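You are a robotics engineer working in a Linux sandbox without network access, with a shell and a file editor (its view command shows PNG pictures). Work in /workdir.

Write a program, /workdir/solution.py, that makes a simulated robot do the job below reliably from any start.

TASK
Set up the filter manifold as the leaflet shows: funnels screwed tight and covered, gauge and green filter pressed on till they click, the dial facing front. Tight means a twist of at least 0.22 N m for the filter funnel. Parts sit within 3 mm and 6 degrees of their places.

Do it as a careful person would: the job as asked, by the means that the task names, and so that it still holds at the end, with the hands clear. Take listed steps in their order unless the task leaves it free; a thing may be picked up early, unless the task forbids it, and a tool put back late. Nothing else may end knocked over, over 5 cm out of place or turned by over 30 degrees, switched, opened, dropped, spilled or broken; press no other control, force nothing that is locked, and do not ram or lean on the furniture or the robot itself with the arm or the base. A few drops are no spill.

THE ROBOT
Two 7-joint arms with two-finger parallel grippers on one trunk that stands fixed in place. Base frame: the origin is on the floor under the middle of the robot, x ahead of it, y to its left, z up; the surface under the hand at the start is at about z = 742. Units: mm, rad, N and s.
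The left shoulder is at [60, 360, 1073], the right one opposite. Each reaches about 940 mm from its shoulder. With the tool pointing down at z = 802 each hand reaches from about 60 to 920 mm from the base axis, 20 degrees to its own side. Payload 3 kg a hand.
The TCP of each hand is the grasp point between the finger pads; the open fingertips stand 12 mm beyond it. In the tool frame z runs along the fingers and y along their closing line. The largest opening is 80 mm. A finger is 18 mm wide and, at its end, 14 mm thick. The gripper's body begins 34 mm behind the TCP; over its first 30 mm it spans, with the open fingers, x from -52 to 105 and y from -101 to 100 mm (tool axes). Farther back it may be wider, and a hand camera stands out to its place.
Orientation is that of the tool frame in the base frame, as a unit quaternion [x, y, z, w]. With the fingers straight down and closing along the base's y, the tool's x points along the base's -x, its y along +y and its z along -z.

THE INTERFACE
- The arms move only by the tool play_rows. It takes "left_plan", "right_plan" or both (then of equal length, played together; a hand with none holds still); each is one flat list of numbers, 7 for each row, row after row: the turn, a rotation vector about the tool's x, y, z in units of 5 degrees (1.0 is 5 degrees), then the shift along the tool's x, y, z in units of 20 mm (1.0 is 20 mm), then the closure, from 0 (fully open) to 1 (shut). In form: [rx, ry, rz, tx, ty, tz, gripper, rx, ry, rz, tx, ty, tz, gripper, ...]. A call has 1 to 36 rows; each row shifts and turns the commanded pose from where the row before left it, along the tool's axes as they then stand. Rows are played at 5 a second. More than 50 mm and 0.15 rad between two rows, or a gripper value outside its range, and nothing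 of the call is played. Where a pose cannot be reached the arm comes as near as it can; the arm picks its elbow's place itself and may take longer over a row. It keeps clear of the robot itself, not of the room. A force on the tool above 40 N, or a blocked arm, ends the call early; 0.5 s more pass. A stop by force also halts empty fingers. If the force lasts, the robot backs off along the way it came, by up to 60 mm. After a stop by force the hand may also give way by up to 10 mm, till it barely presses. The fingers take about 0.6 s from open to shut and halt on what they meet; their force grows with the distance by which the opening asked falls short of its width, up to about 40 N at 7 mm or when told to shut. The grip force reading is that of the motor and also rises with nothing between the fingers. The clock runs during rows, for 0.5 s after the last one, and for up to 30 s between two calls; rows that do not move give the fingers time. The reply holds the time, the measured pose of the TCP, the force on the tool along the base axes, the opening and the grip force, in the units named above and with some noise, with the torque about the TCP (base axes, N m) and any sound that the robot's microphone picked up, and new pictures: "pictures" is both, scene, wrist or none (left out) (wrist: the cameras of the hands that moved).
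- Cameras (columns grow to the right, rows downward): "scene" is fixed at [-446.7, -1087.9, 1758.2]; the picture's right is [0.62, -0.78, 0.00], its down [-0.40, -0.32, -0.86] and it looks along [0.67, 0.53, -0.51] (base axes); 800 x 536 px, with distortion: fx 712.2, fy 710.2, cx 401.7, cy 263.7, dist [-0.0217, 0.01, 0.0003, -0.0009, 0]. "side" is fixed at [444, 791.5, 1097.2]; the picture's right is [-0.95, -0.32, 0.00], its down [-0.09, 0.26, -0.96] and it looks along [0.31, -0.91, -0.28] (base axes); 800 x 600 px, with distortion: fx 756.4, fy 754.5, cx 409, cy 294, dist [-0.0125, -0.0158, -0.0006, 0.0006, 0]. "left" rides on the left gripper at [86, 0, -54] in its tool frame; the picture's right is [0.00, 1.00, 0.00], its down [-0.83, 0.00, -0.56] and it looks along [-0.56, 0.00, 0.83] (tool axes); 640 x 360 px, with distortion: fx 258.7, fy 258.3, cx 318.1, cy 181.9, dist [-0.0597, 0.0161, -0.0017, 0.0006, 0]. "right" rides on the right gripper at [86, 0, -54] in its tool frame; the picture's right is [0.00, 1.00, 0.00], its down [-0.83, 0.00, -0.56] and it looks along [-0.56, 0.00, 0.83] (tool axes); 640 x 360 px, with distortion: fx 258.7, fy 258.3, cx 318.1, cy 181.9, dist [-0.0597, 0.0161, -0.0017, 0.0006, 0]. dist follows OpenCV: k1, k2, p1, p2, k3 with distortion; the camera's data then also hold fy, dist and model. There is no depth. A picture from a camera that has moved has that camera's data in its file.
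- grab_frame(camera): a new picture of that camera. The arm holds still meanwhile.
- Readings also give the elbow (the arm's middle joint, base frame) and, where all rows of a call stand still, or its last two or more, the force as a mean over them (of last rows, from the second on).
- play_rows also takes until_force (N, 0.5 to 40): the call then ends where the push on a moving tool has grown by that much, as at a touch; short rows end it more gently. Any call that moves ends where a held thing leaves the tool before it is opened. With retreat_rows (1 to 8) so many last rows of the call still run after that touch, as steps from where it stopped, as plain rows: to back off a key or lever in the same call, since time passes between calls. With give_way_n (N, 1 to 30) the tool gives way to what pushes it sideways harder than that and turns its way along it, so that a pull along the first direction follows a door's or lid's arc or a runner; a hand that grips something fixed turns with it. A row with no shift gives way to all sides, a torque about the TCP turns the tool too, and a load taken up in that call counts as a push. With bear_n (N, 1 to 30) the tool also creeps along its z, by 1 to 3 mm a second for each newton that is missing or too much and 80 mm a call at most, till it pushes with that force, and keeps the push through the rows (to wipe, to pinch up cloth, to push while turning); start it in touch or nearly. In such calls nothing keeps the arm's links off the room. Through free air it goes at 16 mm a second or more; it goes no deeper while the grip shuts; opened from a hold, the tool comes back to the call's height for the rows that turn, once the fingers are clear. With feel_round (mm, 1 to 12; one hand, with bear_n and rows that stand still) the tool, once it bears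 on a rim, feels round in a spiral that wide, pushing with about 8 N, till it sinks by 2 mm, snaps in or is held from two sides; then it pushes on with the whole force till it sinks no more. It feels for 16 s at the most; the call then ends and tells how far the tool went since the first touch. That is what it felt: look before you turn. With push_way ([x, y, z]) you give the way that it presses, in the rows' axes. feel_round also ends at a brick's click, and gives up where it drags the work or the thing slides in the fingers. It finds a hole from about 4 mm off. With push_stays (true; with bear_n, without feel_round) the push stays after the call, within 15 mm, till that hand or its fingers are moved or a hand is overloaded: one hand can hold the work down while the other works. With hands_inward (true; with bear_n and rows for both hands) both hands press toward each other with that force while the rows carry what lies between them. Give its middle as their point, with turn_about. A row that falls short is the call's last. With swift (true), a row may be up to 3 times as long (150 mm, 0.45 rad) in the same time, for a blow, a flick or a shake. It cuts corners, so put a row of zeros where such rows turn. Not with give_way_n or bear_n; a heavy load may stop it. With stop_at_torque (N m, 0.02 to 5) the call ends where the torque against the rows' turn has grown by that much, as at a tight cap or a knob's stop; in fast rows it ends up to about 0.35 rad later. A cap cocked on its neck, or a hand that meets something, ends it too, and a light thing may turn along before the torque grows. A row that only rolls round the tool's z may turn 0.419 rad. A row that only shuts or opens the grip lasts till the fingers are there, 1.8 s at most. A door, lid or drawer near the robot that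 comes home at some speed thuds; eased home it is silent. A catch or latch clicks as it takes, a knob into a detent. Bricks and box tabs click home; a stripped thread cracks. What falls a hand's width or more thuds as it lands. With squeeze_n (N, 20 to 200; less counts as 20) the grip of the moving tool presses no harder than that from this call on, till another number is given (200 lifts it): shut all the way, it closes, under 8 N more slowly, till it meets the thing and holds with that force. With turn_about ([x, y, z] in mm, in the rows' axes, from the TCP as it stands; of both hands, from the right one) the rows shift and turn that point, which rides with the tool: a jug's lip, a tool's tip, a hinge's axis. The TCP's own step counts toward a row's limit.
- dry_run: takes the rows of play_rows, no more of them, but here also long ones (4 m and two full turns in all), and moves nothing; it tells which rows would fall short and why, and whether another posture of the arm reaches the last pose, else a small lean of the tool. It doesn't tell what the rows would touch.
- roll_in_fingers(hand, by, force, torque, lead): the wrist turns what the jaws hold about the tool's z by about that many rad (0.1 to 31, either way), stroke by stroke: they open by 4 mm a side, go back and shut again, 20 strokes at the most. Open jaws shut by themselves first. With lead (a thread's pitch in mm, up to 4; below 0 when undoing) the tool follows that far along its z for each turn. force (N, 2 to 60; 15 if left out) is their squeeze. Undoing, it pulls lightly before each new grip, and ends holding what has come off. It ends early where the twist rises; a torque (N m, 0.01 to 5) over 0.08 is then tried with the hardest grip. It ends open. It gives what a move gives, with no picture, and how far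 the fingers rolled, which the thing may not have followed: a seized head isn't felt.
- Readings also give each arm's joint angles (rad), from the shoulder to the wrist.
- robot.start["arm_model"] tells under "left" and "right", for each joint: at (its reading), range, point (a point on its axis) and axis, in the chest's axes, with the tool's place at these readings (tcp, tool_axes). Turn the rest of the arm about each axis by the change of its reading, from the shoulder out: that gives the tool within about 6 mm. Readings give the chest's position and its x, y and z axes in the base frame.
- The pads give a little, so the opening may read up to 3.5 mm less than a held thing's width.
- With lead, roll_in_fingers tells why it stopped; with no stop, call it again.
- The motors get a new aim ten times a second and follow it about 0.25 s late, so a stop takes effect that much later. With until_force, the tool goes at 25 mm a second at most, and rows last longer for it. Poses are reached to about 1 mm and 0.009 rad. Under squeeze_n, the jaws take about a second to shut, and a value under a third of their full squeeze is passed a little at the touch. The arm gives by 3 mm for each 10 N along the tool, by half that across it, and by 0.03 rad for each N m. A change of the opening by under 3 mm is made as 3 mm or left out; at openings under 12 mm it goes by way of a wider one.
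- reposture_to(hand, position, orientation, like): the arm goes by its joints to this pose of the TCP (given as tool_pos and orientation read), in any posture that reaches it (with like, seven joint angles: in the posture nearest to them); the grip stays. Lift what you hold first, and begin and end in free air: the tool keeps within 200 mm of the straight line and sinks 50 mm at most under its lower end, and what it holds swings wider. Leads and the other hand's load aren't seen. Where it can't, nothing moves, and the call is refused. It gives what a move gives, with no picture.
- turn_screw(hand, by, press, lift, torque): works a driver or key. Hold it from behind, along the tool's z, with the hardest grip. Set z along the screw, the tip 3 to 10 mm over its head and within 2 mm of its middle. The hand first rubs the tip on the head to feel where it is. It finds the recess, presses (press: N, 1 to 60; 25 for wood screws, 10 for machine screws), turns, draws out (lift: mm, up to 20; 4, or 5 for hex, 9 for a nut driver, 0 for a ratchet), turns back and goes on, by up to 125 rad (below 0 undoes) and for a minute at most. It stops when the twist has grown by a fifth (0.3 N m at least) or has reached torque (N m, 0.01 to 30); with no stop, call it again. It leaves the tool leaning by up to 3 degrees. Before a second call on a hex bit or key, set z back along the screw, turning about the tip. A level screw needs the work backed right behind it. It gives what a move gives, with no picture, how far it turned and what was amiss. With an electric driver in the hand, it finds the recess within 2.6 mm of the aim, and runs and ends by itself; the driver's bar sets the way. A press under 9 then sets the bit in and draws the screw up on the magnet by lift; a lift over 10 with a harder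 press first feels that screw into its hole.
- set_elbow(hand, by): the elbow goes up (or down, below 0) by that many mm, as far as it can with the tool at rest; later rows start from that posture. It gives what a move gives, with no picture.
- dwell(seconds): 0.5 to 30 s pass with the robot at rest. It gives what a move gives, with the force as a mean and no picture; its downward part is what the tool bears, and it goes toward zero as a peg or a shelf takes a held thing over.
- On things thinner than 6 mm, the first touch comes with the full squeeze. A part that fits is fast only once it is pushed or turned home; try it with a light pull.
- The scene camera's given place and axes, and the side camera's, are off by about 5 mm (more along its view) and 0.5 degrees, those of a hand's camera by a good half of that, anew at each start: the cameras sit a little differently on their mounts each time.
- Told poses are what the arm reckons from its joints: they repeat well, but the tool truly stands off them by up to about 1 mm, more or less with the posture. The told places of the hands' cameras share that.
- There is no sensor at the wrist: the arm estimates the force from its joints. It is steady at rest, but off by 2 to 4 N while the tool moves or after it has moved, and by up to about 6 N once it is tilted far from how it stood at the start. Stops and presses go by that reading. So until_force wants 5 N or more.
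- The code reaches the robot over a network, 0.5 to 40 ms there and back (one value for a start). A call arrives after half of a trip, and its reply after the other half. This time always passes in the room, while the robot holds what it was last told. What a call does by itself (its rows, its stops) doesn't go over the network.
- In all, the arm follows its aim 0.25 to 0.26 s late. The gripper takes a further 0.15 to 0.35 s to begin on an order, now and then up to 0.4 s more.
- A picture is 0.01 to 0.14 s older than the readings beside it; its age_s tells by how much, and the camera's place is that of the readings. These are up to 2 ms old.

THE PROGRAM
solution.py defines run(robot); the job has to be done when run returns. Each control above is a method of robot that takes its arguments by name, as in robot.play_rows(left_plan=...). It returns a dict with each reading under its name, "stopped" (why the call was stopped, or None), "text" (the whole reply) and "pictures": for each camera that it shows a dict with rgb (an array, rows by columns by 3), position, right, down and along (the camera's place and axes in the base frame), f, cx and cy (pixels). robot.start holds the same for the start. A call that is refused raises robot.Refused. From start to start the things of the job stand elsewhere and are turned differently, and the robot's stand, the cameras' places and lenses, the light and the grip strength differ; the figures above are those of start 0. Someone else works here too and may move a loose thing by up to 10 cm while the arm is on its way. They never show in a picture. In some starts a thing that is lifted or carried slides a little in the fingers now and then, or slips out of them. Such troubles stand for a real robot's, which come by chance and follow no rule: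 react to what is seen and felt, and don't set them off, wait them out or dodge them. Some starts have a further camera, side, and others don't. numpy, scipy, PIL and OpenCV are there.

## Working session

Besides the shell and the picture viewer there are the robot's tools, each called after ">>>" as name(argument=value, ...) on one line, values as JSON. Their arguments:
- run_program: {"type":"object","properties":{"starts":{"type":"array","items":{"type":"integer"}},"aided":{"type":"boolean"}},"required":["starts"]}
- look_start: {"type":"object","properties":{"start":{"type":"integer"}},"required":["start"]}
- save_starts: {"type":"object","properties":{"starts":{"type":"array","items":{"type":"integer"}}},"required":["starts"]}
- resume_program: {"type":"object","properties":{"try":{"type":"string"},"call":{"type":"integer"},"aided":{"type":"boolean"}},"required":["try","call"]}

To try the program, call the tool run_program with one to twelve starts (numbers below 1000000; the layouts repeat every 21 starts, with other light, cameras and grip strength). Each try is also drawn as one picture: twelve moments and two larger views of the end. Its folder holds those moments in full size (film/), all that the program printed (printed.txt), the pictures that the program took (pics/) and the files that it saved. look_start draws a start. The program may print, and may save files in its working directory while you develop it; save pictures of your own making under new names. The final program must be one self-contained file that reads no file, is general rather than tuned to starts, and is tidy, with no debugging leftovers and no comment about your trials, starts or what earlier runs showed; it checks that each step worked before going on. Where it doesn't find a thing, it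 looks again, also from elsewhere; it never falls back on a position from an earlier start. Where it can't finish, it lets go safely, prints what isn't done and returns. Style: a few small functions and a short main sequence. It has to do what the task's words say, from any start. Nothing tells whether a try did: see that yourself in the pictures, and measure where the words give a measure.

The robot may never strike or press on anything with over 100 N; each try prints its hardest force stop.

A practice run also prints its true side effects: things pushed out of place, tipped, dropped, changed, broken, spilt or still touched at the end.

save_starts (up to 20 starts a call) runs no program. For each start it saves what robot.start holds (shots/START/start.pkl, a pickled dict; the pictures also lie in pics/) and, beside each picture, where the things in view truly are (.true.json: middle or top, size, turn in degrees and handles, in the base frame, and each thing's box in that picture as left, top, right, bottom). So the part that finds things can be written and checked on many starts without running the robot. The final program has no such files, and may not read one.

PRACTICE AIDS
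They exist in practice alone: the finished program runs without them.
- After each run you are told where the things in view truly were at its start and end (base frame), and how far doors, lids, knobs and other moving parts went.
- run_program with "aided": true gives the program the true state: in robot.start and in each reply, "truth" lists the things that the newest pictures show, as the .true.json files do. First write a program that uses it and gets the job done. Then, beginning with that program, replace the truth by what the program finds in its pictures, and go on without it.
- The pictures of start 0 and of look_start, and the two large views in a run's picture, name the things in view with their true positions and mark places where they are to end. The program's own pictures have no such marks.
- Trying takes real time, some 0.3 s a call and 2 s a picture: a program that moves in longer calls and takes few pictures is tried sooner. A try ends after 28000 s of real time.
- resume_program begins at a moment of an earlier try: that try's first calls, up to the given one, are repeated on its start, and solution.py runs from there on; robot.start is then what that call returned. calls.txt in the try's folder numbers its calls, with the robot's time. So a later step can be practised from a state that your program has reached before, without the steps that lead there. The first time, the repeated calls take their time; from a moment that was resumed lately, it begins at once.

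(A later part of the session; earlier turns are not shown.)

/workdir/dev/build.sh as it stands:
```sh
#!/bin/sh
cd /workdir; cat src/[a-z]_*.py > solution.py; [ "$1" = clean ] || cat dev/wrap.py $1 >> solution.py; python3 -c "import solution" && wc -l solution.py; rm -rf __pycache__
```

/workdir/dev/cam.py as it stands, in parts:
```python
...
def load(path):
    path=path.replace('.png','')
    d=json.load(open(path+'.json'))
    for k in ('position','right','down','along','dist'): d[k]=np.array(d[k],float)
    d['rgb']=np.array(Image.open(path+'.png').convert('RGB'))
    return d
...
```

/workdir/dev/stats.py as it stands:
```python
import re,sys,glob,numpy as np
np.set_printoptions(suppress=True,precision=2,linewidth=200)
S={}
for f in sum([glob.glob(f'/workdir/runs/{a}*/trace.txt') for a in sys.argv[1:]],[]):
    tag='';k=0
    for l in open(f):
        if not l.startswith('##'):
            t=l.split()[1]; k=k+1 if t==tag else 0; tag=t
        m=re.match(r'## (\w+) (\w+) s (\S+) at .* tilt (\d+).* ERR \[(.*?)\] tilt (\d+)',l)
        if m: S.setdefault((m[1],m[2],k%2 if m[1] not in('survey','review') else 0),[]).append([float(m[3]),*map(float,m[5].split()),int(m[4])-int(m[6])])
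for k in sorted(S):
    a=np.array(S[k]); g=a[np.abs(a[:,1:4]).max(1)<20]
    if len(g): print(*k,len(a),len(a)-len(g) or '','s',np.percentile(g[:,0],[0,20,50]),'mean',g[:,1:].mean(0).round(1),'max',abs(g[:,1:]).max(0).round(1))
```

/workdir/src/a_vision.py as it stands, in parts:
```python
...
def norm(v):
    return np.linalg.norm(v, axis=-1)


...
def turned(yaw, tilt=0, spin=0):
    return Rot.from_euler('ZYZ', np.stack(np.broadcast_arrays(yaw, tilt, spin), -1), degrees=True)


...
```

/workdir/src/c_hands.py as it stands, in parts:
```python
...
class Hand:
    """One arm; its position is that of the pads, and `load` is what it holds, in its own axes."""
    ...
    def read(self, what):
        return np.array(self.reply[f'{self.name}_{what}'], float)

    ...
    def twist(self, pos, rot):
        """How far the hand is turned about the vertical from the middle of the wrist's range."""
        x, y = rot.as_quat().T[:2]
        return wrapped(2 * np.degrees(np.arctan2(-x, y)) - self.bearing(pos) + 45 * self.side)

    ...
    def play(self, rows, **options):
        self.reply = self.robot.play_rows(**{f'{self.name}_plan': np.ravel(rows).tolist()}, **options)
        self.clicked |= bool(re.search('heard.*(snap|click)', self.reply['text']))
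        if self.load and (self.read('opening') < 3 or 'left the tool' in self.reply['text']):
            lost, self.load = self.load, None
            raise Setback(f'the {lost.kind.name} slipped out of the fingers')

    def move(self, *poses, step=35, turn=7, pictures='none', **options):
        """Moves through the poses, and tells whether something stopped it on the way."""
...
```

```bash
cd /workdir && grep -E "^(15[6-9]|16[0-9]|25[4-9]|260) " runs/017_start105/trace.txt | cut -c1-130; cat > dev/x_torque.py <<'E'
def run(robot):
    h=Hand(robot,'right',-1); h.closure=1; p=h.pos; r0=h.rot
    h.move((p-1.3*Z,turned(-76)*r0),turn=3)
    for i in range(30):
        h.play([np.r_[h.rot.inv().apply(-Z)/5,0,0,0,1],[0]*6+[1],[0]*6+[1]],pictures='wrist' if i%3==2 else 'none')
        T=[(t['name'][-5:],t['yaw']) for t in h.reply.get('truth',[]) if t['name']=='filter manifold' or t['name']=='filter funnel' and norm(np.array(t['centre'][:2])-p[:2])<20] if i%3==2 else ''
        print(i,'%.1f'%(630+h.twist(p,r0)-h.twist(p,h.rot)),h.read('wrist_torque')[2],*T)
E
dev/build.sh dev/x_torque.py
```

```text
156 install.screw r t 417.6 [824.7, -45.0, 888.2] -23/25/0 F [-0.2, -3.5, 1.9] Tz -0.01 o 57.4 
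157 release.jaws r t 418.7 [824.0, -44.0, 889.8] -23/25/0 F [0.6, 0.7, 1.7] Tz -0.23 o 65.4 
158 install.screw r t 422.0 [824.5, -47.9, 888.5] 67/25/0 F [0.3, 1.7, -0.2] Tz -0.15 o 65.4 
159 screw.jaws r t 423.9 [824.5, -47.9, 888.6] 67/25/0 F [-0.2, 1.5, 0.0] Tz -0.14 o 57.4 
160 install.screw r t 431.6 [823.1, -46.2, 888.2] 14/25/0 F [-3.5, 2.2, 1.4] Tz -0.13 o 57.4 
161 install.screw r t 437.4 [823.5, -44.5, 887.9] -23/25/0 F [-5.8, 1.7, 2.8] Tz -0.06 o 57.4 
162 release.jaws r t 439.1 [823.5, -44.5, 887.9] -23/25/0 F [1.4, 1.9, 2.3] Tz -0.05 o 65.4 
163 install.screw r t 442.4 [826.2, -50.0, 888.4] 67/25/0 F [0.1, 0.7, -1.6] Tz -0.12 o 65.4 
164 screw.jaws r t 444.3 [825.7, -48.8, 888.2] 67/25/0 F [1.1, 3.1, -1.6] Tz -0.11 o 57.4 
165 install.screw r t 446.0 [825.3, -48.8, 888.2] 62/24/0 F [-2.2, 1.4, -1.2] Tz -0.41 o 57.4 ['stopped in row 6 (right hand): the
166 release.jaws r t 447.1 [825.4, -48.9, 888.2] 62/24/0 F [-0.7, -0.4, -1.4] Tz -0.1 o 65.4 
167 install.screw r t 448.0 [825.2, -47.6, 888.2] 67/25/0 F [1.5, 0.6, -0.3] Tz -0.07 o 65.4 
168 screw.jaws r t 449.9 [824.7, -48.0, 888.4] 67/25/0 F [5.1, 2.7, -0.3] Tz -0.46 o 57.0 
169 install.screw r t 451.7 [824.7, -47.7, 888.5] 63/25/0 F [2.3, 0.4, -0.5] Tz -0.49 o 57.0 ['stopped in row 5 (right hand): the 
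254 install.screw r t 718.6 [813.6, -210.8, 889.1] 17/25/0 F [2.1, -2.9, 1.5] Tz -0.13 o 57.4 
255 release.jaws r t 720.8 [813.6, -210.9, 889.1] 17/25/0 F [2.9, 0.5, 0.7] Tz -0.1 o 65.4 
256 install.screw r t 724.1 [816.0, -209.9, 888.3] 107/25/0 F [1.5, 0.3, 0.8] Tz 0.07 o 65.4 
257 screw.jaws r t 726.0 [815.7, -209.9, 888.3] 107/25/0 F [-3.1, 0.0, 0.6] Tz 0.06 o 57.4 
258 install.screw r t 733.7 [816.0, -210.1, 887.9] 54/25/0 F [-1.4, 0.6, 0.8] Tz -0.08 o 57.4 
259 install.screw r t 739.4 [815.8, -210.2, 887.6] 17/25/0 F [-1.8, -2.1, 0.0] Tz 0.16 o 57.4 
260 release.jaws r t 740.8 [816.8, -209.8, 888.6] 17/25/0 F [1.6, -1.3, -0.4] Tz -0.1 o 65.4 
1139 solution.py
```

>>> resume_program(try="017_start105", call=159, aided=true)

```text
start 105: the program ran to its end; ended at 464 s after 31 calls; force stops 0; side effects: vm funnel0 is still touched; picture: runs/018_start105/film.png
truly, at the start (base frame, mm): membrane support middle [655.0, 263.0, 754.0], turned -91.0 degrees; funnel cover middle [622.0, -488.0, 754.0], turned -95.0 degrees; membrane support middle [755.0, 261.0, 754.0], turned -91.0 degrees; funnel cover middle [722.0, -496.0, 754.0], turned -95.0 degrees; membrane support middle [855.0, 259.0, 754.0], turned -91.0 degrees; funnel cover middle [821.0, -505.0, 754.0], turned -95.0 degrees; filter funnel middle [631.0, -378.0, 780.0], turned -95.0 degrees; filter funnel middle [731.0, -387.0, 780.0], turned -95.0 degrees; filter funnel middle [831.0, -395.0, 780.0], turned -95.0 degrees; vacuum gauge middle [688.0, 158.0, 773.0], turned -91.0 degrees; pump guard filter middle [818.0, 155.0, 764.0], turned -91.0 degrees; filter manifold middle [821.0, -128.0, 781.0], turned -93.0 degrees; funnel tray middle [726.0, -442.0, 743.0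], turned -95.0 degrees; membrane tray middle [754.0, 206.0, 746.0], turned -91.0 degrees; green plug middle [633.0, 393.0, 743.0], turned -3.0 degrees; white plug middle [668.0, 391.0, 743.0], turned -3.0 degrees
truly, at the end (base frame, mm): membrane support middle [825.0, -47.0, 823.0], turned -104.0 degrees; funnel cover middle [622.0, -488.0, 754.0], turned -95.0 degrees; membrane support middle [819.0, -129.0, 823.0], turned -107.0 degrees; funnel cover middle [722.0, -496.0, 754.0], turned -95.0 degrees; membrane support middle [810.0, -211.0, 823.0], turned -112.0 degrees; funnel cover middle [821.0, -505.0, 754.0], turned -95.0 degrees; filter funnel middle [826.0, -47.0, 856.0], turned -41.0 degrees; filter funnel middle [731.0, -387.0, 780.0], turned -95.0 degrees; filter funnel middle [831.0, -395.0, 780.0], turned -95.0 degrees; vacuum gauge middle [832.0, 23.0, 825.0], turned -96.0 degrees; pump guard filter middle [804.0, -280.0, 816.0], turned -67.0 degrees; filter manifold middle [818.0, -129.0, 781.0], turned -95.0 degrees; membrane tray middle [754.0, 206.0, 746.0], turned -91.0 degrees; manifold leaflet middle [1137.0, -53.0, 869.0], turned -97.0 degrees; green plug middle [633.0, 393.0, 743.0], turned -3.0 degrees; white plug middle [668.0, 391.0, 743.0], turned -3.0 degrees
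0 706.8 -0.15
1 708.0 -0.09
2 709.1 -0.06 ('unnel', -19.0) ('ifold', -93.0)
3 710.2 -0.01
4 710.8 -0.03
5 712.0 -0.09 ('unnel', -22.0) ('ifold', -93.0)
6 713.0 -0.07
7 714.1 0.01
8 715.3 0.02 ('unnel', -25.0) ('ifold', -93.0)
9 715.9 -0.16
10 717.1 -0.07
11 718.1 -0.07 ('unnel', -28.0) ('ifold', -93.0)
12 719.1 0.01
13 720.2 -0.11
14 720.9 -0.15 ('unnel', -31.0) ('ifold', -93.0)
15 721.7 0.09
16 722.4 0.03
17 723.4 0.35 ('unnel', -33.0) ('ifold', -93.0)
18 724.4 0.2
19 725.2 0.06
20 725.7 0.47 ('unnel', -36.0) ('ifold', -93.0)
21 726.7 0.88
22 727.4 0.35
23 728.7 0.64 ('unnel', -38.0) ('ifold', -94.0)
24 729.4 0.63
25 730.7 0.93
26 731.2 1.01 ('unnel', -39.0) ('ifold', -94.0)
27 732.6 0.85
28 733.3 0.89
29 734.3 0.09 ('unnel', -41.0) ('ifold', -95.0)
```

```bash
cd /workdir && grep -h -o "heard: [a-z, ]*" runs/01[67]*/trace.txt | sort | uniq -c; cat > dev/tight.py <<'E'
import json,sys,glob,numpy as np
for r in sorted(sum([glob.glob(f'/workdir/runs/{a}*') for a in sys.argv[1:]],[])):
    L=json.load(open(r+'/log.json')); starts={}; my=None; ends={}
    for e in L:
        m=[t for t in e['truth'] if t['name']=='filter manifold']
        if not m: continue
        m=m[0]
        for t in e['truth']:
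            if t['name']=='filter funnel' and abs(t['centre'][0]-m['centre'][0])<25 and abs(t['centre'][1]-m['centre'][1])<95:
                k=round((t['centre'][1]-m['centre'][1])/81.5); h=t['foot_top_z'][0]-m['foot_top_z'][0]
                if h>95: starts[k]=t['yaw']-m['yaw']
                elif h>75: ends.setdefault(k,[]).append(t['yaw']-m['yaw'])
    print(r[14:],[round(float((starts[k]-np.mean(ends[k])+180)%360-180),1) for k in starts if k in ends],end='; ')
E
python3 dev/tight.py 016 017
```

```text
     27 heard: snap
      2 heard: thud
016_start0 [9.2, 6.0, 8.0]; 016_start4 [6.8, 6.0, 9.0]; 017_start100 [8.4, 6.2, 9.0]; 017_start101 [10.0]; 017_start102 [10.2, 9.2, 7.0]; 017_start103 []; 017_start104 [10.0, 7.5, 7.0]; 017_start105 [9.4, 7.2, 8.0]; 017_start106 []; 017_start107 [9.0, 10.0, 9.0]; 017_start108 [6.0, 9.0, 8.0]; 017_start109 [7.0, 9.0, 7.0]; 017_start110 [6.0, 10.0, 7.0]; 017_start111 [6.3, 9.2, 7.0]; 
```

```bash
cd /workdir && sed -n '251,258p;291,312p' runs/017_start106/trace.txt | cut -c1-150; python3 dev/stats.py 017 | grep -v -E "^(survey|review) (cover|gauge)"; grep -h "check_load" runs/017*/trace.txt | awk -F'moved' '{gsub(/[\[\]]/,"",$2); split($2,a," "); if (a[1]^2+a[2]^2+a[3]^2>4) print}'
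```

```text
## SETBACK the manifold is not where it was
177 let_go.set_down r t 482.4 [613.4, -127.4, 833.9] 106/25/0 F [-1.1, 0.5, 1.0] Tz 0.0 o 57.9 
178 let_go.set_down r t 483.7 [613.7, -127.5, 832.7] 106/24/0 F [-1.3, 0.7, 0.0] Tz -0.07 o 57.9 ["stopped in row 4 (right hand): the force on the too
179 let_go.set_down r t 484.8 [613.3, -127.5, 832.5] 106/24/0 F [-1.5, 2.4, -0.1] Tz -0.06 o 57.9 ["stopped in row 3 (right hand): the force on the to
180 let_go.set_down r t 485.8 [613.6, -127.4, 832.6] 106/24/0 F [-1.2, 0.1, -0.4] Tz -0.13 o 57.9 ["stopped in row 3 (right hand): the force on the to
181 release.jaws r t 487.1 [613.2, -126.9, 833.5] 106/25/0 F [-3.6, 0.7, 1.2] Tz -0.25 o 78.1 
182 let_go.set_down r t 488.9 [613.4, -127.6, 892.3] 106/26/0 F [-0.9, -1.6, -1.7] Tz -0.04 o 78.1 
183 sweep.park r t 493.4 [521.7, -431.3, 1041.9] 0/0/0 F [-0.6, -0.1, 0.5] Tz 0.04 o 78.1 
## survey manifold s 1.22 at [ 796.7 -153.3  784.6] tilt 0 yaw -4.1 ERR [ 52.7 -19.3   0.6] tilt 0 yaw -44.0
## survey cover s 1.11 at [ 613.  -512.8  757. ] tilt 0 ERR [ 2.   0.2 -1. ] tilt 0
## survey cover s 1.00 at [ 812.4 -526.9  758.9] tilt 0 ERR [2.4 0.1 0.9] tilt 0
## survey cover s 0.72 at [ 712.6 -519.8  758.1] tilt 0 ERR [2.6 0.2 0.1] tilt 0
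## survey funnel s 1.00 at [ 820.1 -417.4  783.4] tilt 0 ERR [ 2.1 -0.4  0.4] tilt 0
## survey funnel s 1.07 at [ 613.3 -125.   779.6] tilt 0 ERR [0.3 2.  0.6] tilt 0
## done 6 cpu 351
## plan filter funnel right 2 11/25/0 > 41/25/0 None
216 pick.approach r t 647.0 [611.9, -125.5, 885.8] 11/25/0 F [-1.1, 0.2, 0.4] Tz -0.06 o 78.1 
## refind funnel s 1.37 at [ 614.7 -126.2  779.3] tilt 0 ERR [1.7 0.8 0.3] tilt 0 moved [ 1.4 -1.2 -0.3]
217 pick.approach r t 648.2 [612.8, -126.9, 839.4] 11/25/0 F [0.0, -1.2, 0.3] Tz 0.05 o 78.1 
## refind funnel s 1.20 at [ 614.5 -126.5  779.5] tilt 0 ERR [1.5 0.5 0.5] tilt 0 moved [-0.3 -0.3  0.2]
218 pick r t 650.5 [613.1, -126.6, 811.7] 11/25/0 F [1.5, 0.5, 1.9] Tz -0.09 o 78.1 
219 pick.jaws r t 652.3 [613.0, -126.6, 811.8] 11/25/0 F [0.6, -1.3, 3.5] Tz -0.04 o 57.8 
220 pick r t 653.8 [612.6, -126.9, 833.3] 11/25/0 F [0.0, 1.2, -2.6] Tz -0.08 o 57.8 
221 install r t 658.4 [797.7, -154.5, 949.6] 106/25/0 F [-2.5, -0.7, -1.5] Tz 0.04 o 57.8 
## check_load funnel s 1.13 at [ 797.4 -153.6  917.2] tilt 0 ERR [0.4 0.4 0.2] tilt 0 moved [ 0.2 -0.5 -0.1]
## refind_manifold manifold s 0.20 at [ 796.3 -153.5  784.6] tilt 0 yaw -3.1 ERR [ 52.3 -19.5   0.6] tilt 0 yaw -44.0 moved [-0.5 -0.2 -0. ]
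## SETBACK the manifold is not where it was
222 let_go.set_down r t 661.8 [613.3, -126.5, 833.6] 106/25/0 F [-1.0, 3.2, -0.4] Tz 0.1 o 57.6 ['stops so far: 1, the hardest at 40 N', 'stopped in r
## SETBACK the right hand did not get to [ 613. -124.  828.]
223 let_go r t 662.9 [614.2, -126.9, 832.4] 106/24/0 F [-0.5, 1.3, -0.1] Tz -0.01 o 57.6 ['stops so far: 1, the hardest at 40 N', "stopped in row 3 (r
check_load cover 0 27  s [0.68 0.73 0.76] mean [-0.6  0.   0.4  1. ] max [1.6 0.7 1.2 2. ]
check_load cover 1 27  s [0.7  0.72 0.75] mean [-0.6 -0.1  0.5  1.3] max [1.7 1.2 1.3 2. ]
check_load filter 0 11  s [0.98 1.08 1.13] mean [0.  0.1 0.3 0.7] max [1.2 1.  1.2 1. ]
check_load filter 1 11  s [0.99 1.04 1.09] mean [-0.1  0.3  0.4  0.9] max [0.7 1.  1.5 1. ]
check_load funnel 0 33  s [1.05 1.1  1.17] mean [-0.   0.5  0.3  0.1] max [0.7 1.7 1.  1. ]
check_load funnel 1 30  s [1.06 1.17 1.2 ] mean [-0.   0.3  0.4  0.1] max [0.9 2.  1.3 1. ]
check_load gauge 0 12  s [1.27 1.31 1.33] mean [-0.2 -0.1 -0.2  0.2] max [0.8 0.8 0.8 1. ]
check_load gauge 1 12  s [1.27 1.32 1.35] mean [ 0.  -0.1  0.   0.2] max [0.7 0.6 0.6 1. ]
check_load support 0 33  s [0.55 0.63 0.7 ] mean [0.4 0.2 0.1 0.5] max [1.9 1.8 1.6 1. ]
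check_load support 1 33  s [0.5  0.65 0.72] mean [0.4 0.2 0.1 0.5] max [1.7 1.4 2.1 2. ]
install cover 0 27  s [0.77 0.95 1.01] mean [ 0.1  0.2 -0.4  1.8] max [2.1 1.1 2.2 4. ]
install support 0 33  s [1.   1.03 1.07] mean [ 0.8 -0.  -0.5  0.9] max [2.4 1.6 1.6 2. ]
refind cover 0 29  s [1.01 1.09 1.16] mean [-0.   0.1 -0.2  1.2] max [1.5 1.2 1.3 2. ]
refind cover 1 29  s [0.82 0.95 1.01] mean [-0.7  0.2  0.4  1. ] max [1.7 1.2 1.6 1. ]
refind filter 0 24  s [1.11 1.14 1.19] mean [ 0.1 -0.   0.3  0.4] max [1.6 1.  1.1 1. ]
refind filter 1 24  s [1.1  1.19 1.23] mean [-0.3 -0.   0.5  0.8] max [1.  0.9 1.4 1. ]
refind funnel 0 35  s [1.19 1.3  1.39] mean [ 0.8  0.1 -0.   0. ] max [2.3 1.4 1.3 0. ]
refind funnel 1 35 1 s [1.07 1.12 1.17] mean [0.4 0.1 0.4 0.1] max [1.5 1.1 0.9 1. ]
refind gauge 0 12  s [1.04 1.25 1.31] mean [ 0.  -0.2  0.   0. ] max [0.9 0.6 0.5 0. ]
refind gauge 1 12  s [1.13 1.24 1.33] mean [-0.3 -0.2  0.1  0. ] max [1.3 0.7 0.7 0. ]
refind support 0 62  s [1.   1.13 1.15] mean [ 0.2 -0.1  0.1  0.6] max [1.4 0.9 1.1 1. ]
refind support 1 62 1 s [0.88 0.94 1.  ] mean [0.4 0.  0.1 0.7] max [1.5 2.1 1.  2. ]
refind_manifold manifold 0 116 3 s [0.39 1.05 1.19] mean [-0.1  0.1  0.2  0. ] max [5.9 5.5 0.9 0. ]
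refind_manifold manifold 1 83  s [0.82 1.04 1.18] mean [0.1 0.  0.2 0. ] max [1.3 1.1 1.  0. ]
review filter 0 14  s [1.01 1.01 1.02] mean [ 1.4 -1.4 -0.9 -1. ] max [1.6 1.6 1.4 1. ]
review funnel 0 57  s [0.95 1.05 1.16] mean [ 1.4 -0.7  0.1  0.5] max [4.4 1.8 5.8 3. ]
review support 0 58  s [0.03 1.03 1.1 ] mean [ 0.3 -0.2  0.3  1. ] max [2.1 2.7 3.  2. ]
survey filter 0 27  s [0.85 0.93 1.01] mean [ 0.8 -1.  -0.  -0.6] max [1.7 1.6 2.5 1. ]
survey funnel 0 99 1 s [0.7  1.01 1.15] mean [ 1.  -0.4  0.   0. ] max [4.6 2.4 5.8 0. ]
survey manifold 0 47 3 s [0.77 1.06 1.1 ] mean [ 0.3 -0.1  0.2  0. ] max [1.8 1.9 1.1 0. ]
survey support 0 84  s [0.95 1.08 1.1 ] mean [ 0.2 -0.4  0.1 -0. ] max [2.2 1.6 1.5 1. ]
```

```bash
cd /workdir && ls && ls dev runs && wc -l src/* && cat src/a_vision.py
```

```text
dev
pics
runs
shots
solution.py
src
start0
dev:
a_vision_old.py
aided1.py
build.sh
bundle.pkl
bundle.py
cam.py
data.py
drop.py
e1.py
e2.py
e3.py
e4.py
e5.py
e6.py
e7.py
e8.py
ed.py
lib0.py
models0.py
mont.py
reach.py
screws.py
show.py
stats.py
t_plan.py
t_survey.py
t_track.py
tight.py
vis.py
worst.py
wrap.py
x_torque.py

runs:
003_start8
004_start8
005_start8
006_start8
007_start8
008_start8
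009_start8
010_start8
011_start8
012_start8
013_start0
013_start15
013_start2
013_start4
014_start1
014_start10
014_start12
014_start3
014_start5
014_start7
015_start0
015_start12
015_start24
015_start3
015_start6
015_start9
016_start0
016_start4
017_start100
017_start101
017_start102
017_start103
017_start104
017_start105
017_start106
017_start107
017_start108
017_start109
017_start110
017_start111
018_start105
  375 src/a_vision.py
  123 src/b_models.py
  118 src/c_hands.py
  214 src/d_bench.py
  246 src/e_job.py
 1076 total
"""Sets up the membrane filter manifold: gauge, guard filter, supports, funnels, covers."""
import re
from contextlib import suppress
from dataclasses import dataclass, field, replace
from functools import cached_property

import cv2
import numpy as np
from scipy.spatial.transform import Rotation as Rot

X, Y, Z = np.eye(3)
UPRIGHT = Rot.identity()


def norm(v):
    return np.linalg.norm(v, axis=-1)


def unit(v):
    return v / np.maximum(norm(v), 1e-9)[..., None]


def grid(*ranges):
    return np.stack(np.meshgrid(*ranges, indexing='ij'), -1).reshape(-1, len(ranges)).astype(float)


def span(reach, step):
    return step * np.arange(-(reach // step), reach // step + 1)


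def turned(yaw, tilt=0, spin=0):
    return Rot.from_euler('ZYZ', np.stack(np.broadcast_arrays(yaw, tilt, spin), -1), degrees=True)


# ---------------------------------------------------------------- shapes

class Lathe:
    """A solid of revolution. Each profile row is: radius, height, whether that circle
    shows as a line, and the colour of the face from there to the next row."""

    def __init__(self, profile, origin=(0, 0, 0), axis=Z):
        self.profile, self.origin, self.axis = profile, np.array(origin, float), np.array(axis, float)
        self.r, self.z, self.sharp = np.array([row[:3] for row in profile], float).T
        self.dr, self.dz = np.diff(self.r), np.diff(self.z)

    def placed(self, pos, rot=UPRIGHT):
        return Lathe(self.profile, pos + rot.apply(self.origin), rot.apply(self.axis))

    def frame(self, eye):
        """The eye's distance from the axis and its height, and axes whose first points at it."""
        way = eye - self.origin + [1e-3, 2e-3, 3e-3]
        out = way - self.axis * (way @ self.axis)
        return norm(out), way @ self.axis, np.array([unit(out), np.cross(self.axis, unit(out)), self.axis])

    def edges(self, eye, pitch):
        """Points and tangents along the sharp circles and the outline."""
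        far, high, axes = self.frame(eye)
        points, tangents = [], []
        for i in range(1, len(self.dr)):
            r, z = self.r[i], self.z[i]
            a = np.linspace(0, 2 * np.pi, max(4, int(2 * np.pi * r / pitch)), endpoint=False)
            below, above = [self.dz[j] * (far * np.cos(a) - r) > self.dr[j] * (high - z) for j in (i - 1, i)]
            a = a[below | above if self.sharp[i] else below ^ above]
            points.append(np.array([r * np.cos(a), r * np.sin(a), 0 * a + z]).T)
            tangents.append(np.array([-np.sin(a), np.cos(a), 0 * a]).T)
        for r, z, dr, dz in zip(self.r, self.z, self.dr, self.dz):
            c = (r + dr * (high - z) / dz) / far if dz > 2.5 else 1
            n = max(1, round(np.hypot(dr, dz) / pitch))
            for side in (1, -1) if abs(c) < 0.95 else ():
                out = np.array([c, side * np.sqrt(1 - c * c), 0])
                along = dr * out + dz * Z
                points.append(r * out + z * Z + np.outer((np.arange(n) + 0.5) / n, along))
                tangents.append(np.tile(unit(along), (n, 1)))
        return self.origin + np.vstack(points) @ axes, np.vstack(tangents) @ axes

    def skin(self, eye, around=14, along=2):
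        """Points all over the faces, with their colours and sizes for the eye; thin bands count less."""
        far, high, axes = self.frame(eye)
        i, share, a = grid(range(len(self.dr)), (np.arange(along) + 0.5) / along,
                           np.arange(around) * 2 * np.pi / around).T
        i = i.astype(int)
        r, z = self.r[i] + share * self.dr[i], self.z[i] + share * self.dz[i]
        points = self.origin + np.array([r * np.cos(a), r * np.sin(a), z]).T @ axes
        distance = norm(eye - points)
        breadth = np.maximum(self.dz[i] * (far * np.cos(a) - r) - self.dr[i] * (high - z), 0) / distance ** 2
        colours = np.array([(*row, '')[3] for row in self.profile])[i]
        return points, colours, breadth * np.minimum(breadth / 0.025, 1) ** 2 * 2 * np.pi * r / (around * along * distance)

    def hides(self, points, eye):
        """Which of the points have this solid between them and the eye."""
        far, high, axes = self.frame(eye)
        p = ((points - self.origin) @ axes.T)[:, None]
        way = unit([far, 0, high] - p)
        rise = np.where(self.dz == 0, 0.01, self.dz)
        r, dr = self.r[:-1] - 0.2 + self.dr / rise * (p[..., 2] - self.z[:-1]), self.dr / rise * way[..., 2]
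        a = (way[..., :2] ** 2).sum(-1) - dr * dr
        b = (way[..., :2] * p[..., :2]).sum(-1) - r * dr
        c = (p[..., :2] ** 2).sum(-1) - r * r
        with np.errstate(invalid='ignore', divide='ignore'):
            t = (-b + np.array([1, -1])[:, None, None] * np.sqrt(b * b - a * c)) / a
            share = (p[..., 2] + t * way[..., 2] - self.z[:-1]) / rise
            return ((t > 1) & (share >= 0) & (share <= 1)).any(axis=(0, 2))


@dataclass(eq=False)
class Kind:
    """A kind of thing; heights count from its foot."""
    name: str
    count: int
    lathes: list
    middle: float           # height of the middle of its bulk
    cue: tuple              # a colour that always shows within so many mm of the middle
    clarity: float          # share of its edges that a picture usually shows
    rests: tuple = ()       # tilts at which it can lie when fallen
    grips: tuple = ()       # height and width of where to hold it: first as a rule, last when overturned
    lean: float = 0         # lean of the hand that suits it
    seat: float = 0         # height of its foot on the manifold
    depth: float = 0        # how far it slides on after it first meets its seat


GAUGE = Kind('vacuum gauge', 1, [
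    Lathe([(0, 0, 0, 'brass'), (9.9, 0.4, 1, 'brass'), (9.6, 18.2, 1), (6.3, 19, 0), (6.2, 24, 0), (0, 24, 0)]),
    Lathe([(0, -10, 0, 'black'), (20.1, -9.8, 0), (21.7, -8.3, 0, 'black'), (21.8, 8.7, 0),
           (19.4, 10.4, 1, 'white'), (0, 10.4, 0)], 45 * Z, -X)],
    45, ('black', 24), 0.6, (74, 90, 112), ((41, 44),), lean=15, seat=56, depth=14)
FILTER = Kind('green filter', 1, [
    Lathe([(0, 0, 0), (10, 0, 1, 'green'), (9.8, 17.6, 1, 'white'), (24.3, 21.1, 0), (25.1, 23.1, 1, 'green'),
           (25, 27, 1), (24.3, 28.2, 0, 'white'), (4.8, 31.8, 0, 'white'), (4.1, 47.3, 0), (0, 48, 0)])],
    25, ('white', 15), 0.65, (56, 95, 136, 180), ((22, 50), (5, 20)), lean=10, seat=56, depth=14)
SUPPORT = Kind('membrane support', 3, [
    Lathe([(0, 0, 0, 'white'), (7.4, 0.7, 1), (7.4, 16, 0, 'white'), (20, 16.2, 1, 'white'),
           (19.9, 25.3, 1, 'white'), (0, 26, 0)])],
    20, ('white', 6), 0.8, (49, 90, 140, 180), ((23, 40), (3, 15)), lean=10, seat=74, depth=16)
FUNNEL = Kind('filter funnel', 3, [
    Lathe([(21, 12, 0, 'blue'), (21.1, 0, 0), (25.9, 0.7, 1, 'blue'), (25, 24, 1), (20.7, 24, 0, 'steel'),
           (29.1, 39.7, 0, 'steel'), (28.6, 79.5, 1), (26.9, 79.5, 1), (27, 40, 0), (18, 22, 0)])],
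    42, ('blue', 45), 0.55, (50, 86, 180), ((68, 58), (12, 51)), lean=25, seat=80, depth=20)
COVER = Kind('funnel cover', 3, [
    Lathe([(0, 0, 0, 'grey'), (25.6, 0.5, 0), (25.6, 5.8, 0), (29.5, 8.8, 1, 'grey'), (6.8, 9.3, 1, 'black'),
           (7.2, 12, 0), (9, 16.4, 0, 'black'), (8.6, 28.1, 0, 'black'), (0, 29, 0)])],
    12, ('grey', 24), 0.75, (25, 140, 180), ((22, 17), (7, 60)), lean=10, seat=152.8, depth=7)
PARTS = SUPPORT, COVER, FILTER, FUNNEL, GAUGE

STATIONS, NIPPLES = (81.5, 0, -81.5), (152, -152)
MANIFOLD = Kind('filter manifold', 1, [
    Lathe([(0, -172, 0), (13.9, -170, 0), (13.9, 170, 0), (0, 172, 0)], 34 * Z, Y),
    *[Lathe([(11, 45, 0), (10.9, 62.3, 0), (20.8, 70, 1), (21, 79.9, 1), (20.7, 88, 0), (19.8, 90, 1, 'grey'),
             (10.1, 90, 1), (8.2, 87.9, 1), (8, 74, 0), (0, 74, 0)], y * Y) for y in STATIONS],
    *[Lathe([(9.2, 48, 0), (9.2, 56, 0), (4.8, 56, 0, 'brass'), (4.8, 68.3, 0), (3.4, 70, 0, 'brass'), (0, 70, 0)],
            y * Y) for y in NIPPLES]],
    70, ('blue', 45), 0.52)


@dataclass(eq=False)
class Thing:
    """A thing at a pose; `extras` are the shapes of what is mounted on it, in its own axes."""
    kind: Kind
    pos: np.ndarray = field(default_factory=lambda: np.zeros(3))
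    rot: Rot = field(default_factory=Rot.identity)
    extras: tuple = ()
    score: float = 0

    def at(self, points):
        return self.pos + self.rot.apply(points)

    @cached_property
    def lathes(self):
        return [lathe.placed(self.pos, self.rot) for lathe in (*self.kind.lathes, *self.extras)]

    @cached_property
    def cloud(self):
        return np.vstack([lathe.skin(lathe.origin + 999, 48, int(lathe.dz.max() / 3) + 6)[0] for lathe in self.lathes])

    @property
    def middle(self):
        return self.at(Z * self.kind.middle)

    @property
    def tilt(self):
        return np.degrees(np.arccos(np.clip(self.rot.apply(Z)[2], -1, 1)))

    @property
    def bottom(self):
        return min(self.pos[2], *[min(s.origin[2] + s.z * s.axis[2] - s.r * norm(s.axis[:2])) for s in self.lathes])

    @property
    def grip(self):
        return self.kind.grips[-1 if self.tilt > 120 else 0]

    def matches(self, other, distance, degrees):
        turn = (self.rot.inv() * other.rot).as_rotvec(degrees=True) * [1, 1, self.kind is GAUGE]
        return norm(self.middle - other.middle) < distance and norm(turn) < degrees

    def carried(self, pos, rot):
        """The same thing, taken as given in axes that have this pose."""
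        return replace(self, pos=pos + rot.apply(self.pos), rot=rot * self.rot)

    def moved(self, shift, turn=UPRIGHT):
        """The same thing shifted, and turned about its middle."""
        return replace(self, pos=self.middle + shift + turn.apply(self.pos - self.middle), rot=turn * self.rot)

    def settled(self, within=8):
        """The same thing set quite upright, if it nearly is."""
        way = unit(np.cross(self.rot.apply(Z), Z))
        return self.moved(0, Rot.from_rotvec(way * self.tilt, degrees=True)) if self.tilt < within else self

    def resting(self, spot):
        return self.moved(spot - np.r_[self.middle[:2], self.bottom])

    def hides(self, points, eye):
        return np.any([lathe.hides(points, eye) for lathe in self.lathes], axis=0)

    def edges(self, eye, pitch):
        points, tangents = map(np.vstack, zip(*[lathe.edges(eye, pitch) for lathe in self.lathes]))
        shown = ~self.hides(points, eye)
        return points[shown], tangents[shown]

    def faces(self, eye):
        points, colours, sizes = map(np.concatenate, zip(*[lathe.skin(eye) for lathe in self.lathes]))
        shown = (colours != '') & (sizes > 0)
        shown[shown] = ~self.hides(points[shown], eye)
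        return points[shown], colours[shown], sizes[shown]


# ---------------------------------------------------------------- pictures

# Least and most of log brightness, log red/green and log blue/green, measured against the grey fingers.
COLOURS = {'white': [(-0.3, -0.05, -0.09), (9, 0.07, 0.03)], 'black': [(-9, -0.1, -0.1), (-0.65, 0.1, 0.1)],
           'grey': [(-0.8, -0.05, -0.06), (9, 0.06, 0.05)], 'steel': [(-1.4, -0.25, -0.06), (9, 0.06, 0.25)],
           'blue': [(-9, -9, 0.28), (9, -0.3, 9)], 'green': [(-9, -9, -9), (9, -0.22, -0.16)],
           'brass': [(-9, 0.04, -9), (9, 0.45, -0.25)]}
# Straight edges of a black finger pad in tool axes, y counted outward from its gripping face.
PAD_EDGES = np.array([[(8.5, 9.3, 10), (8.6, 9.4, -1.5)], [(7.7, 0.5, 10.4), (7.8, 8, 10.5)],
                      [(-9.4, 6.5, -5.1), (-9.3, 1, -5)], [(7, 8.1, -5.5), (-7, 8.1, -5.5)]])
FINGER = [grid((-10, 10), (-1, 15), (13, -5)),
          np.r_[grid((-10, 10), (6, 16), (-3,)), grid((-12, 12), (9, 27), (-23, -40))]]


class View:
    """A hand camera's picture, with the camera's place corrected by its mounting error."""

    def __init__(self, picture, tool_pos, tool_rot, opening, mount, grey):
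        self.picture, self.tool_pos, self.tool_rot, self.opening, self.grey = picture, tool_pos, tool_rot, opening, grey
        self.image = cv2.GaussianBlur(np.asarray(picture['rgb'], np.float32), (0, 0), 0.8)
        self.slopes = [cv2.Sobel(self.image, -1, *d, scale=1 / 8) for d in ((1, 0), (0, 1))]
        self.grain = 0.5 + 2 * np.median(norm(self.slopes[0][::3, ::3]))
        self.size = np.array(self.image.shape[1::-1])
        self.remount(mount)

    def remount(self, mount):
        self.eye = self.picture['position'] + self.tool_rot.apply(mount[:3])
        self.axes = Rot.from_rotvec(self.tool_rot.apply(mount[3:])).apply(
            [self.picture[k] for k in ('right', 'down', 'along')])

    @cached_property
    def tones(self):
        r, g, b = np.log((self.image + 4) / (self.grey + 4)).transpose(2, 0, 1)
        return np.dstack([(r + g + b) / 3, r - g, b - g])

    @cached_property
    def grooves(self):
        """Each pixel's edge as a complex number: twice its direction, and how clear it is."""
        twice = ((self.slopes[0] + 1j * self.slopes[1]) ** 2).sum(2)
        twice /= abs(twice) + self.grain ** 2
        return cv2.GaussianBlur(np.dstack([twice.real, twice.imag]), (0, 0), 1) @ np.complex64([1, 1j])

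    @cached_property
    def fingers(self):
        mask = np.zeros(self.image.shape[:2], np.uint8)
        for block in FINGER:
            for corners in self.project(self.on_fingers(block)):
                cv2.fillConvexPoly(mask, cv2.convexHull(corners.astype(np.int32)), 1)
        return mask > 0

    def on_fingers(self, points):
        return self.tool_pos + [self.tool_rot.apply((points + Y * self.opening / 2) * [1, side, 1]) for side in (1, -1)]

    def project(self, points):
        p = (points - self.eye) @ self.axes.T
        depth = np.maximum(p[..., 2], 0.3 * np.hypot(p[..., 0], p[..., 1]) + 1)
        x, y = p[..., 0] / depth, p[..., 1] / depth
        lens = self.picture
        k1, k2, p1, p2, k3 = lens.get('dist', np.zeros(5))
        r = np.minimum(x * x + y * y, 3)
        gain = 1 + r * (k1 + r * (k2 + r * k3)) + 2 * (p1 * y + p2 * x)
        return np.stack([lens['cx'] + lens['f'] * (x * gain + p2 * r),
                         lens['cy'] + lens.get('fy', lens['f']) * (y * gain + p1 * r)], -1)

    def shows(self, points, others=()):
        """Which points lie inside the picture, and neither behind a finger nor behind the other things."""
        pixels = self.project(points)
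        local = (points - self.tool_pos) @ self.tool_rot.as_matrix()
        shown = ((pixels > 3) & (pixels < self.size - 4)).all(-1)
        shown &= ~self.at(self.fingers, pixels) | (abs(local[..., 1]) < self.opening / 2 - 1) | (local[..., 0] > 9)
        for other in others:
            way = other.middle - self.eye
            if other.kind is MANIFOLD or (norm(np.cross(unit(points - self.eye), way)) < 50).any():
                shown &= ~other.hides(points, self.eye)
        return shown

    def at(self, layer, pixels):
        p = np.clip(np.rint(pixels), 0, self.size - 1).astype(int)
        return layer[p[..., 1], p[..., 0]]

    def looks(self, colour, points):
        """How well (0 to 1) the picture has this colour at the points."""
        tones = self.at(self.tones, self.project(points))
        return np.exp(-(((tones - np.clip(tones, *COLOURS[colour])) / (0.2, 0.05, 0.05)) ** 2).sum(-1))

    def covers(self, points):
        """Which points lie in the picture and near enough to be made out."""
        return self.shows(points) & (norm(points - self.eye) < 450)

    def normals(self, points, tangents):
        pixels = self.project(points)
        return pixels, unit(self.project(points + 0.1 * tangents) - pixels)[:, ::-1] * [1, -1]

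    def nearest_edges(self, pixels, normals, reach):
        """How far along each normal the likeliest edge lies, and how clear it is (0 to 1)."""
        steps = span(2 * reach + 0.5, 0.5)
        spots = (pixels[:, None] + steps[:, None] * normals[:, None]).astype(np.float32)
        dx, dy = [cv2.remap(slope, spots, None, cv2.INTER_CUBIC) for slope in self.slopes]
        nx, ny = normals.T[:, :, None, None]
        slope, aside = norm(dx * nx + dy * ny), norm(dx * ny - dy * nx)
        left, mid, right = slope[:, :-2], slope[:, 1:-1], slope[:, 2:]
        clear = (mid > left) * (mid >= right) * mid ** 2 / (mid ** 2 + 6 * aside[:, 1:-1] ** 2 + self.grain ** 2)
        best = np.argmax(clear * np.sqrt(mid) * np.exp(-0.5 * (steps[1:-1] / reach) ** 2), 1)
        left, mid, right, clear = [a[np.arange(len(best)), best] for a in (left, mid, right, clear)]
        return steps[best + 1] + np.clip(0.25 * (right - left) / (2 * mid - left - right + 1e-6), -0.25, 0.25), clear

    def equations(self, points, tangents, pivot, reach):
        """Rows that tie a small shift and turn of the points to the edges found near them."""
        if not len(points):
            return np.zeros((1, 6)), np.zeros(1), np.zeros(1)
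        pixels, normals = self.normals(points, tangents)
        shift = np.stack([((self.project(points + 0.1 * way) - pixels) * normals).sum(1) * 10 for way in (X, Y, Z)], 1)
        return np.c_[shift, np.cross(points - pivot, shift)], *self.nearest_edges(pixels, normals, reach)


def robust_step(equations, reach, moved, slack):
    """The step that best meets the edges within the slack, and how many of them it meets."""
    rows, offsets, clear = map(np.concatenate, zip(*equations))
    step, prior = np.zeros(6), np.linalg.inv(slack)
    for scale in (reach, reach / 1.5, reach / 2):
        weight = clear / (1 + ((offsets - rows @ step) / scale) ** 2)
        step = np.linalg.solve(rows.T * weight @ rows + prior, rows.T * weight @ offsets - prior @ moved)
    return step, clear @ np.exp(-0.5 * (offsets - rows @ step) ** 2)


def pad_edges(view):
    share = np.linspace(0, 1, 8)[:, None, None]
    points = (PAD_EDGES[:, 0] * (1 - share) + PAD_EDGES[:, 1] * share).reshape(-1, 3)
    tangents = np.tile(unit(PAD_EDGES[:, 1] - PAD_EDGES[:, 0]), (8, 1))
    return np.vstack(view.on_fingers(points)), view.tool_rot.apply(np.r_[tangents, tangents * [-1, 1, -1]])


def calibrate(views):
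    """From how a camera sees its fingers: its mounting error (shift and turn in tool axes) and its grey."""
    shifts = grid(span(13, 1.3), span(10, 0.7), span(13, 0.8))
    score = 0
    for view in views:
        points, tangents = pad_edges(view)
        slopes = cv2.GaussianBlur(np.dstack([slope.mean(2) for slope in view.slopes]), (0, 0), 1)
        slopes = view.at(slopes, view.project(points - view.tool_rot.apply(shifts)[:, None]))
        score = score + np.tanh((slopes * view.normals(points, tangents)[1]).sum(-1) / 5).mean(1)
    mount = np.r_[shifts[np.argmax(score)], 0, 0, 0]
    for reach in (3, 2, 1, 1):
        equations = []
        for view in views:
            view.remount(mount)
            rows, offsets, clear = view.equations(*pad_edges(view), view.eye, reach)
            equations.append((-rows @ np.kron(np.eye(2), view.tool_rot.as_matrix()), offsets, clear))
        mount = mount + robust_step(equations, reach, mount, np.diag([5] * 3 + [0.005] * 3) ** 2)[0]
    flank = grid([11], [14, 17, 20], [-16, -19, -22])
    return mount, np.median([view.at(view.image, view.project(view.on_fingers(flank))) for view in views], (0, 1, 2))
```

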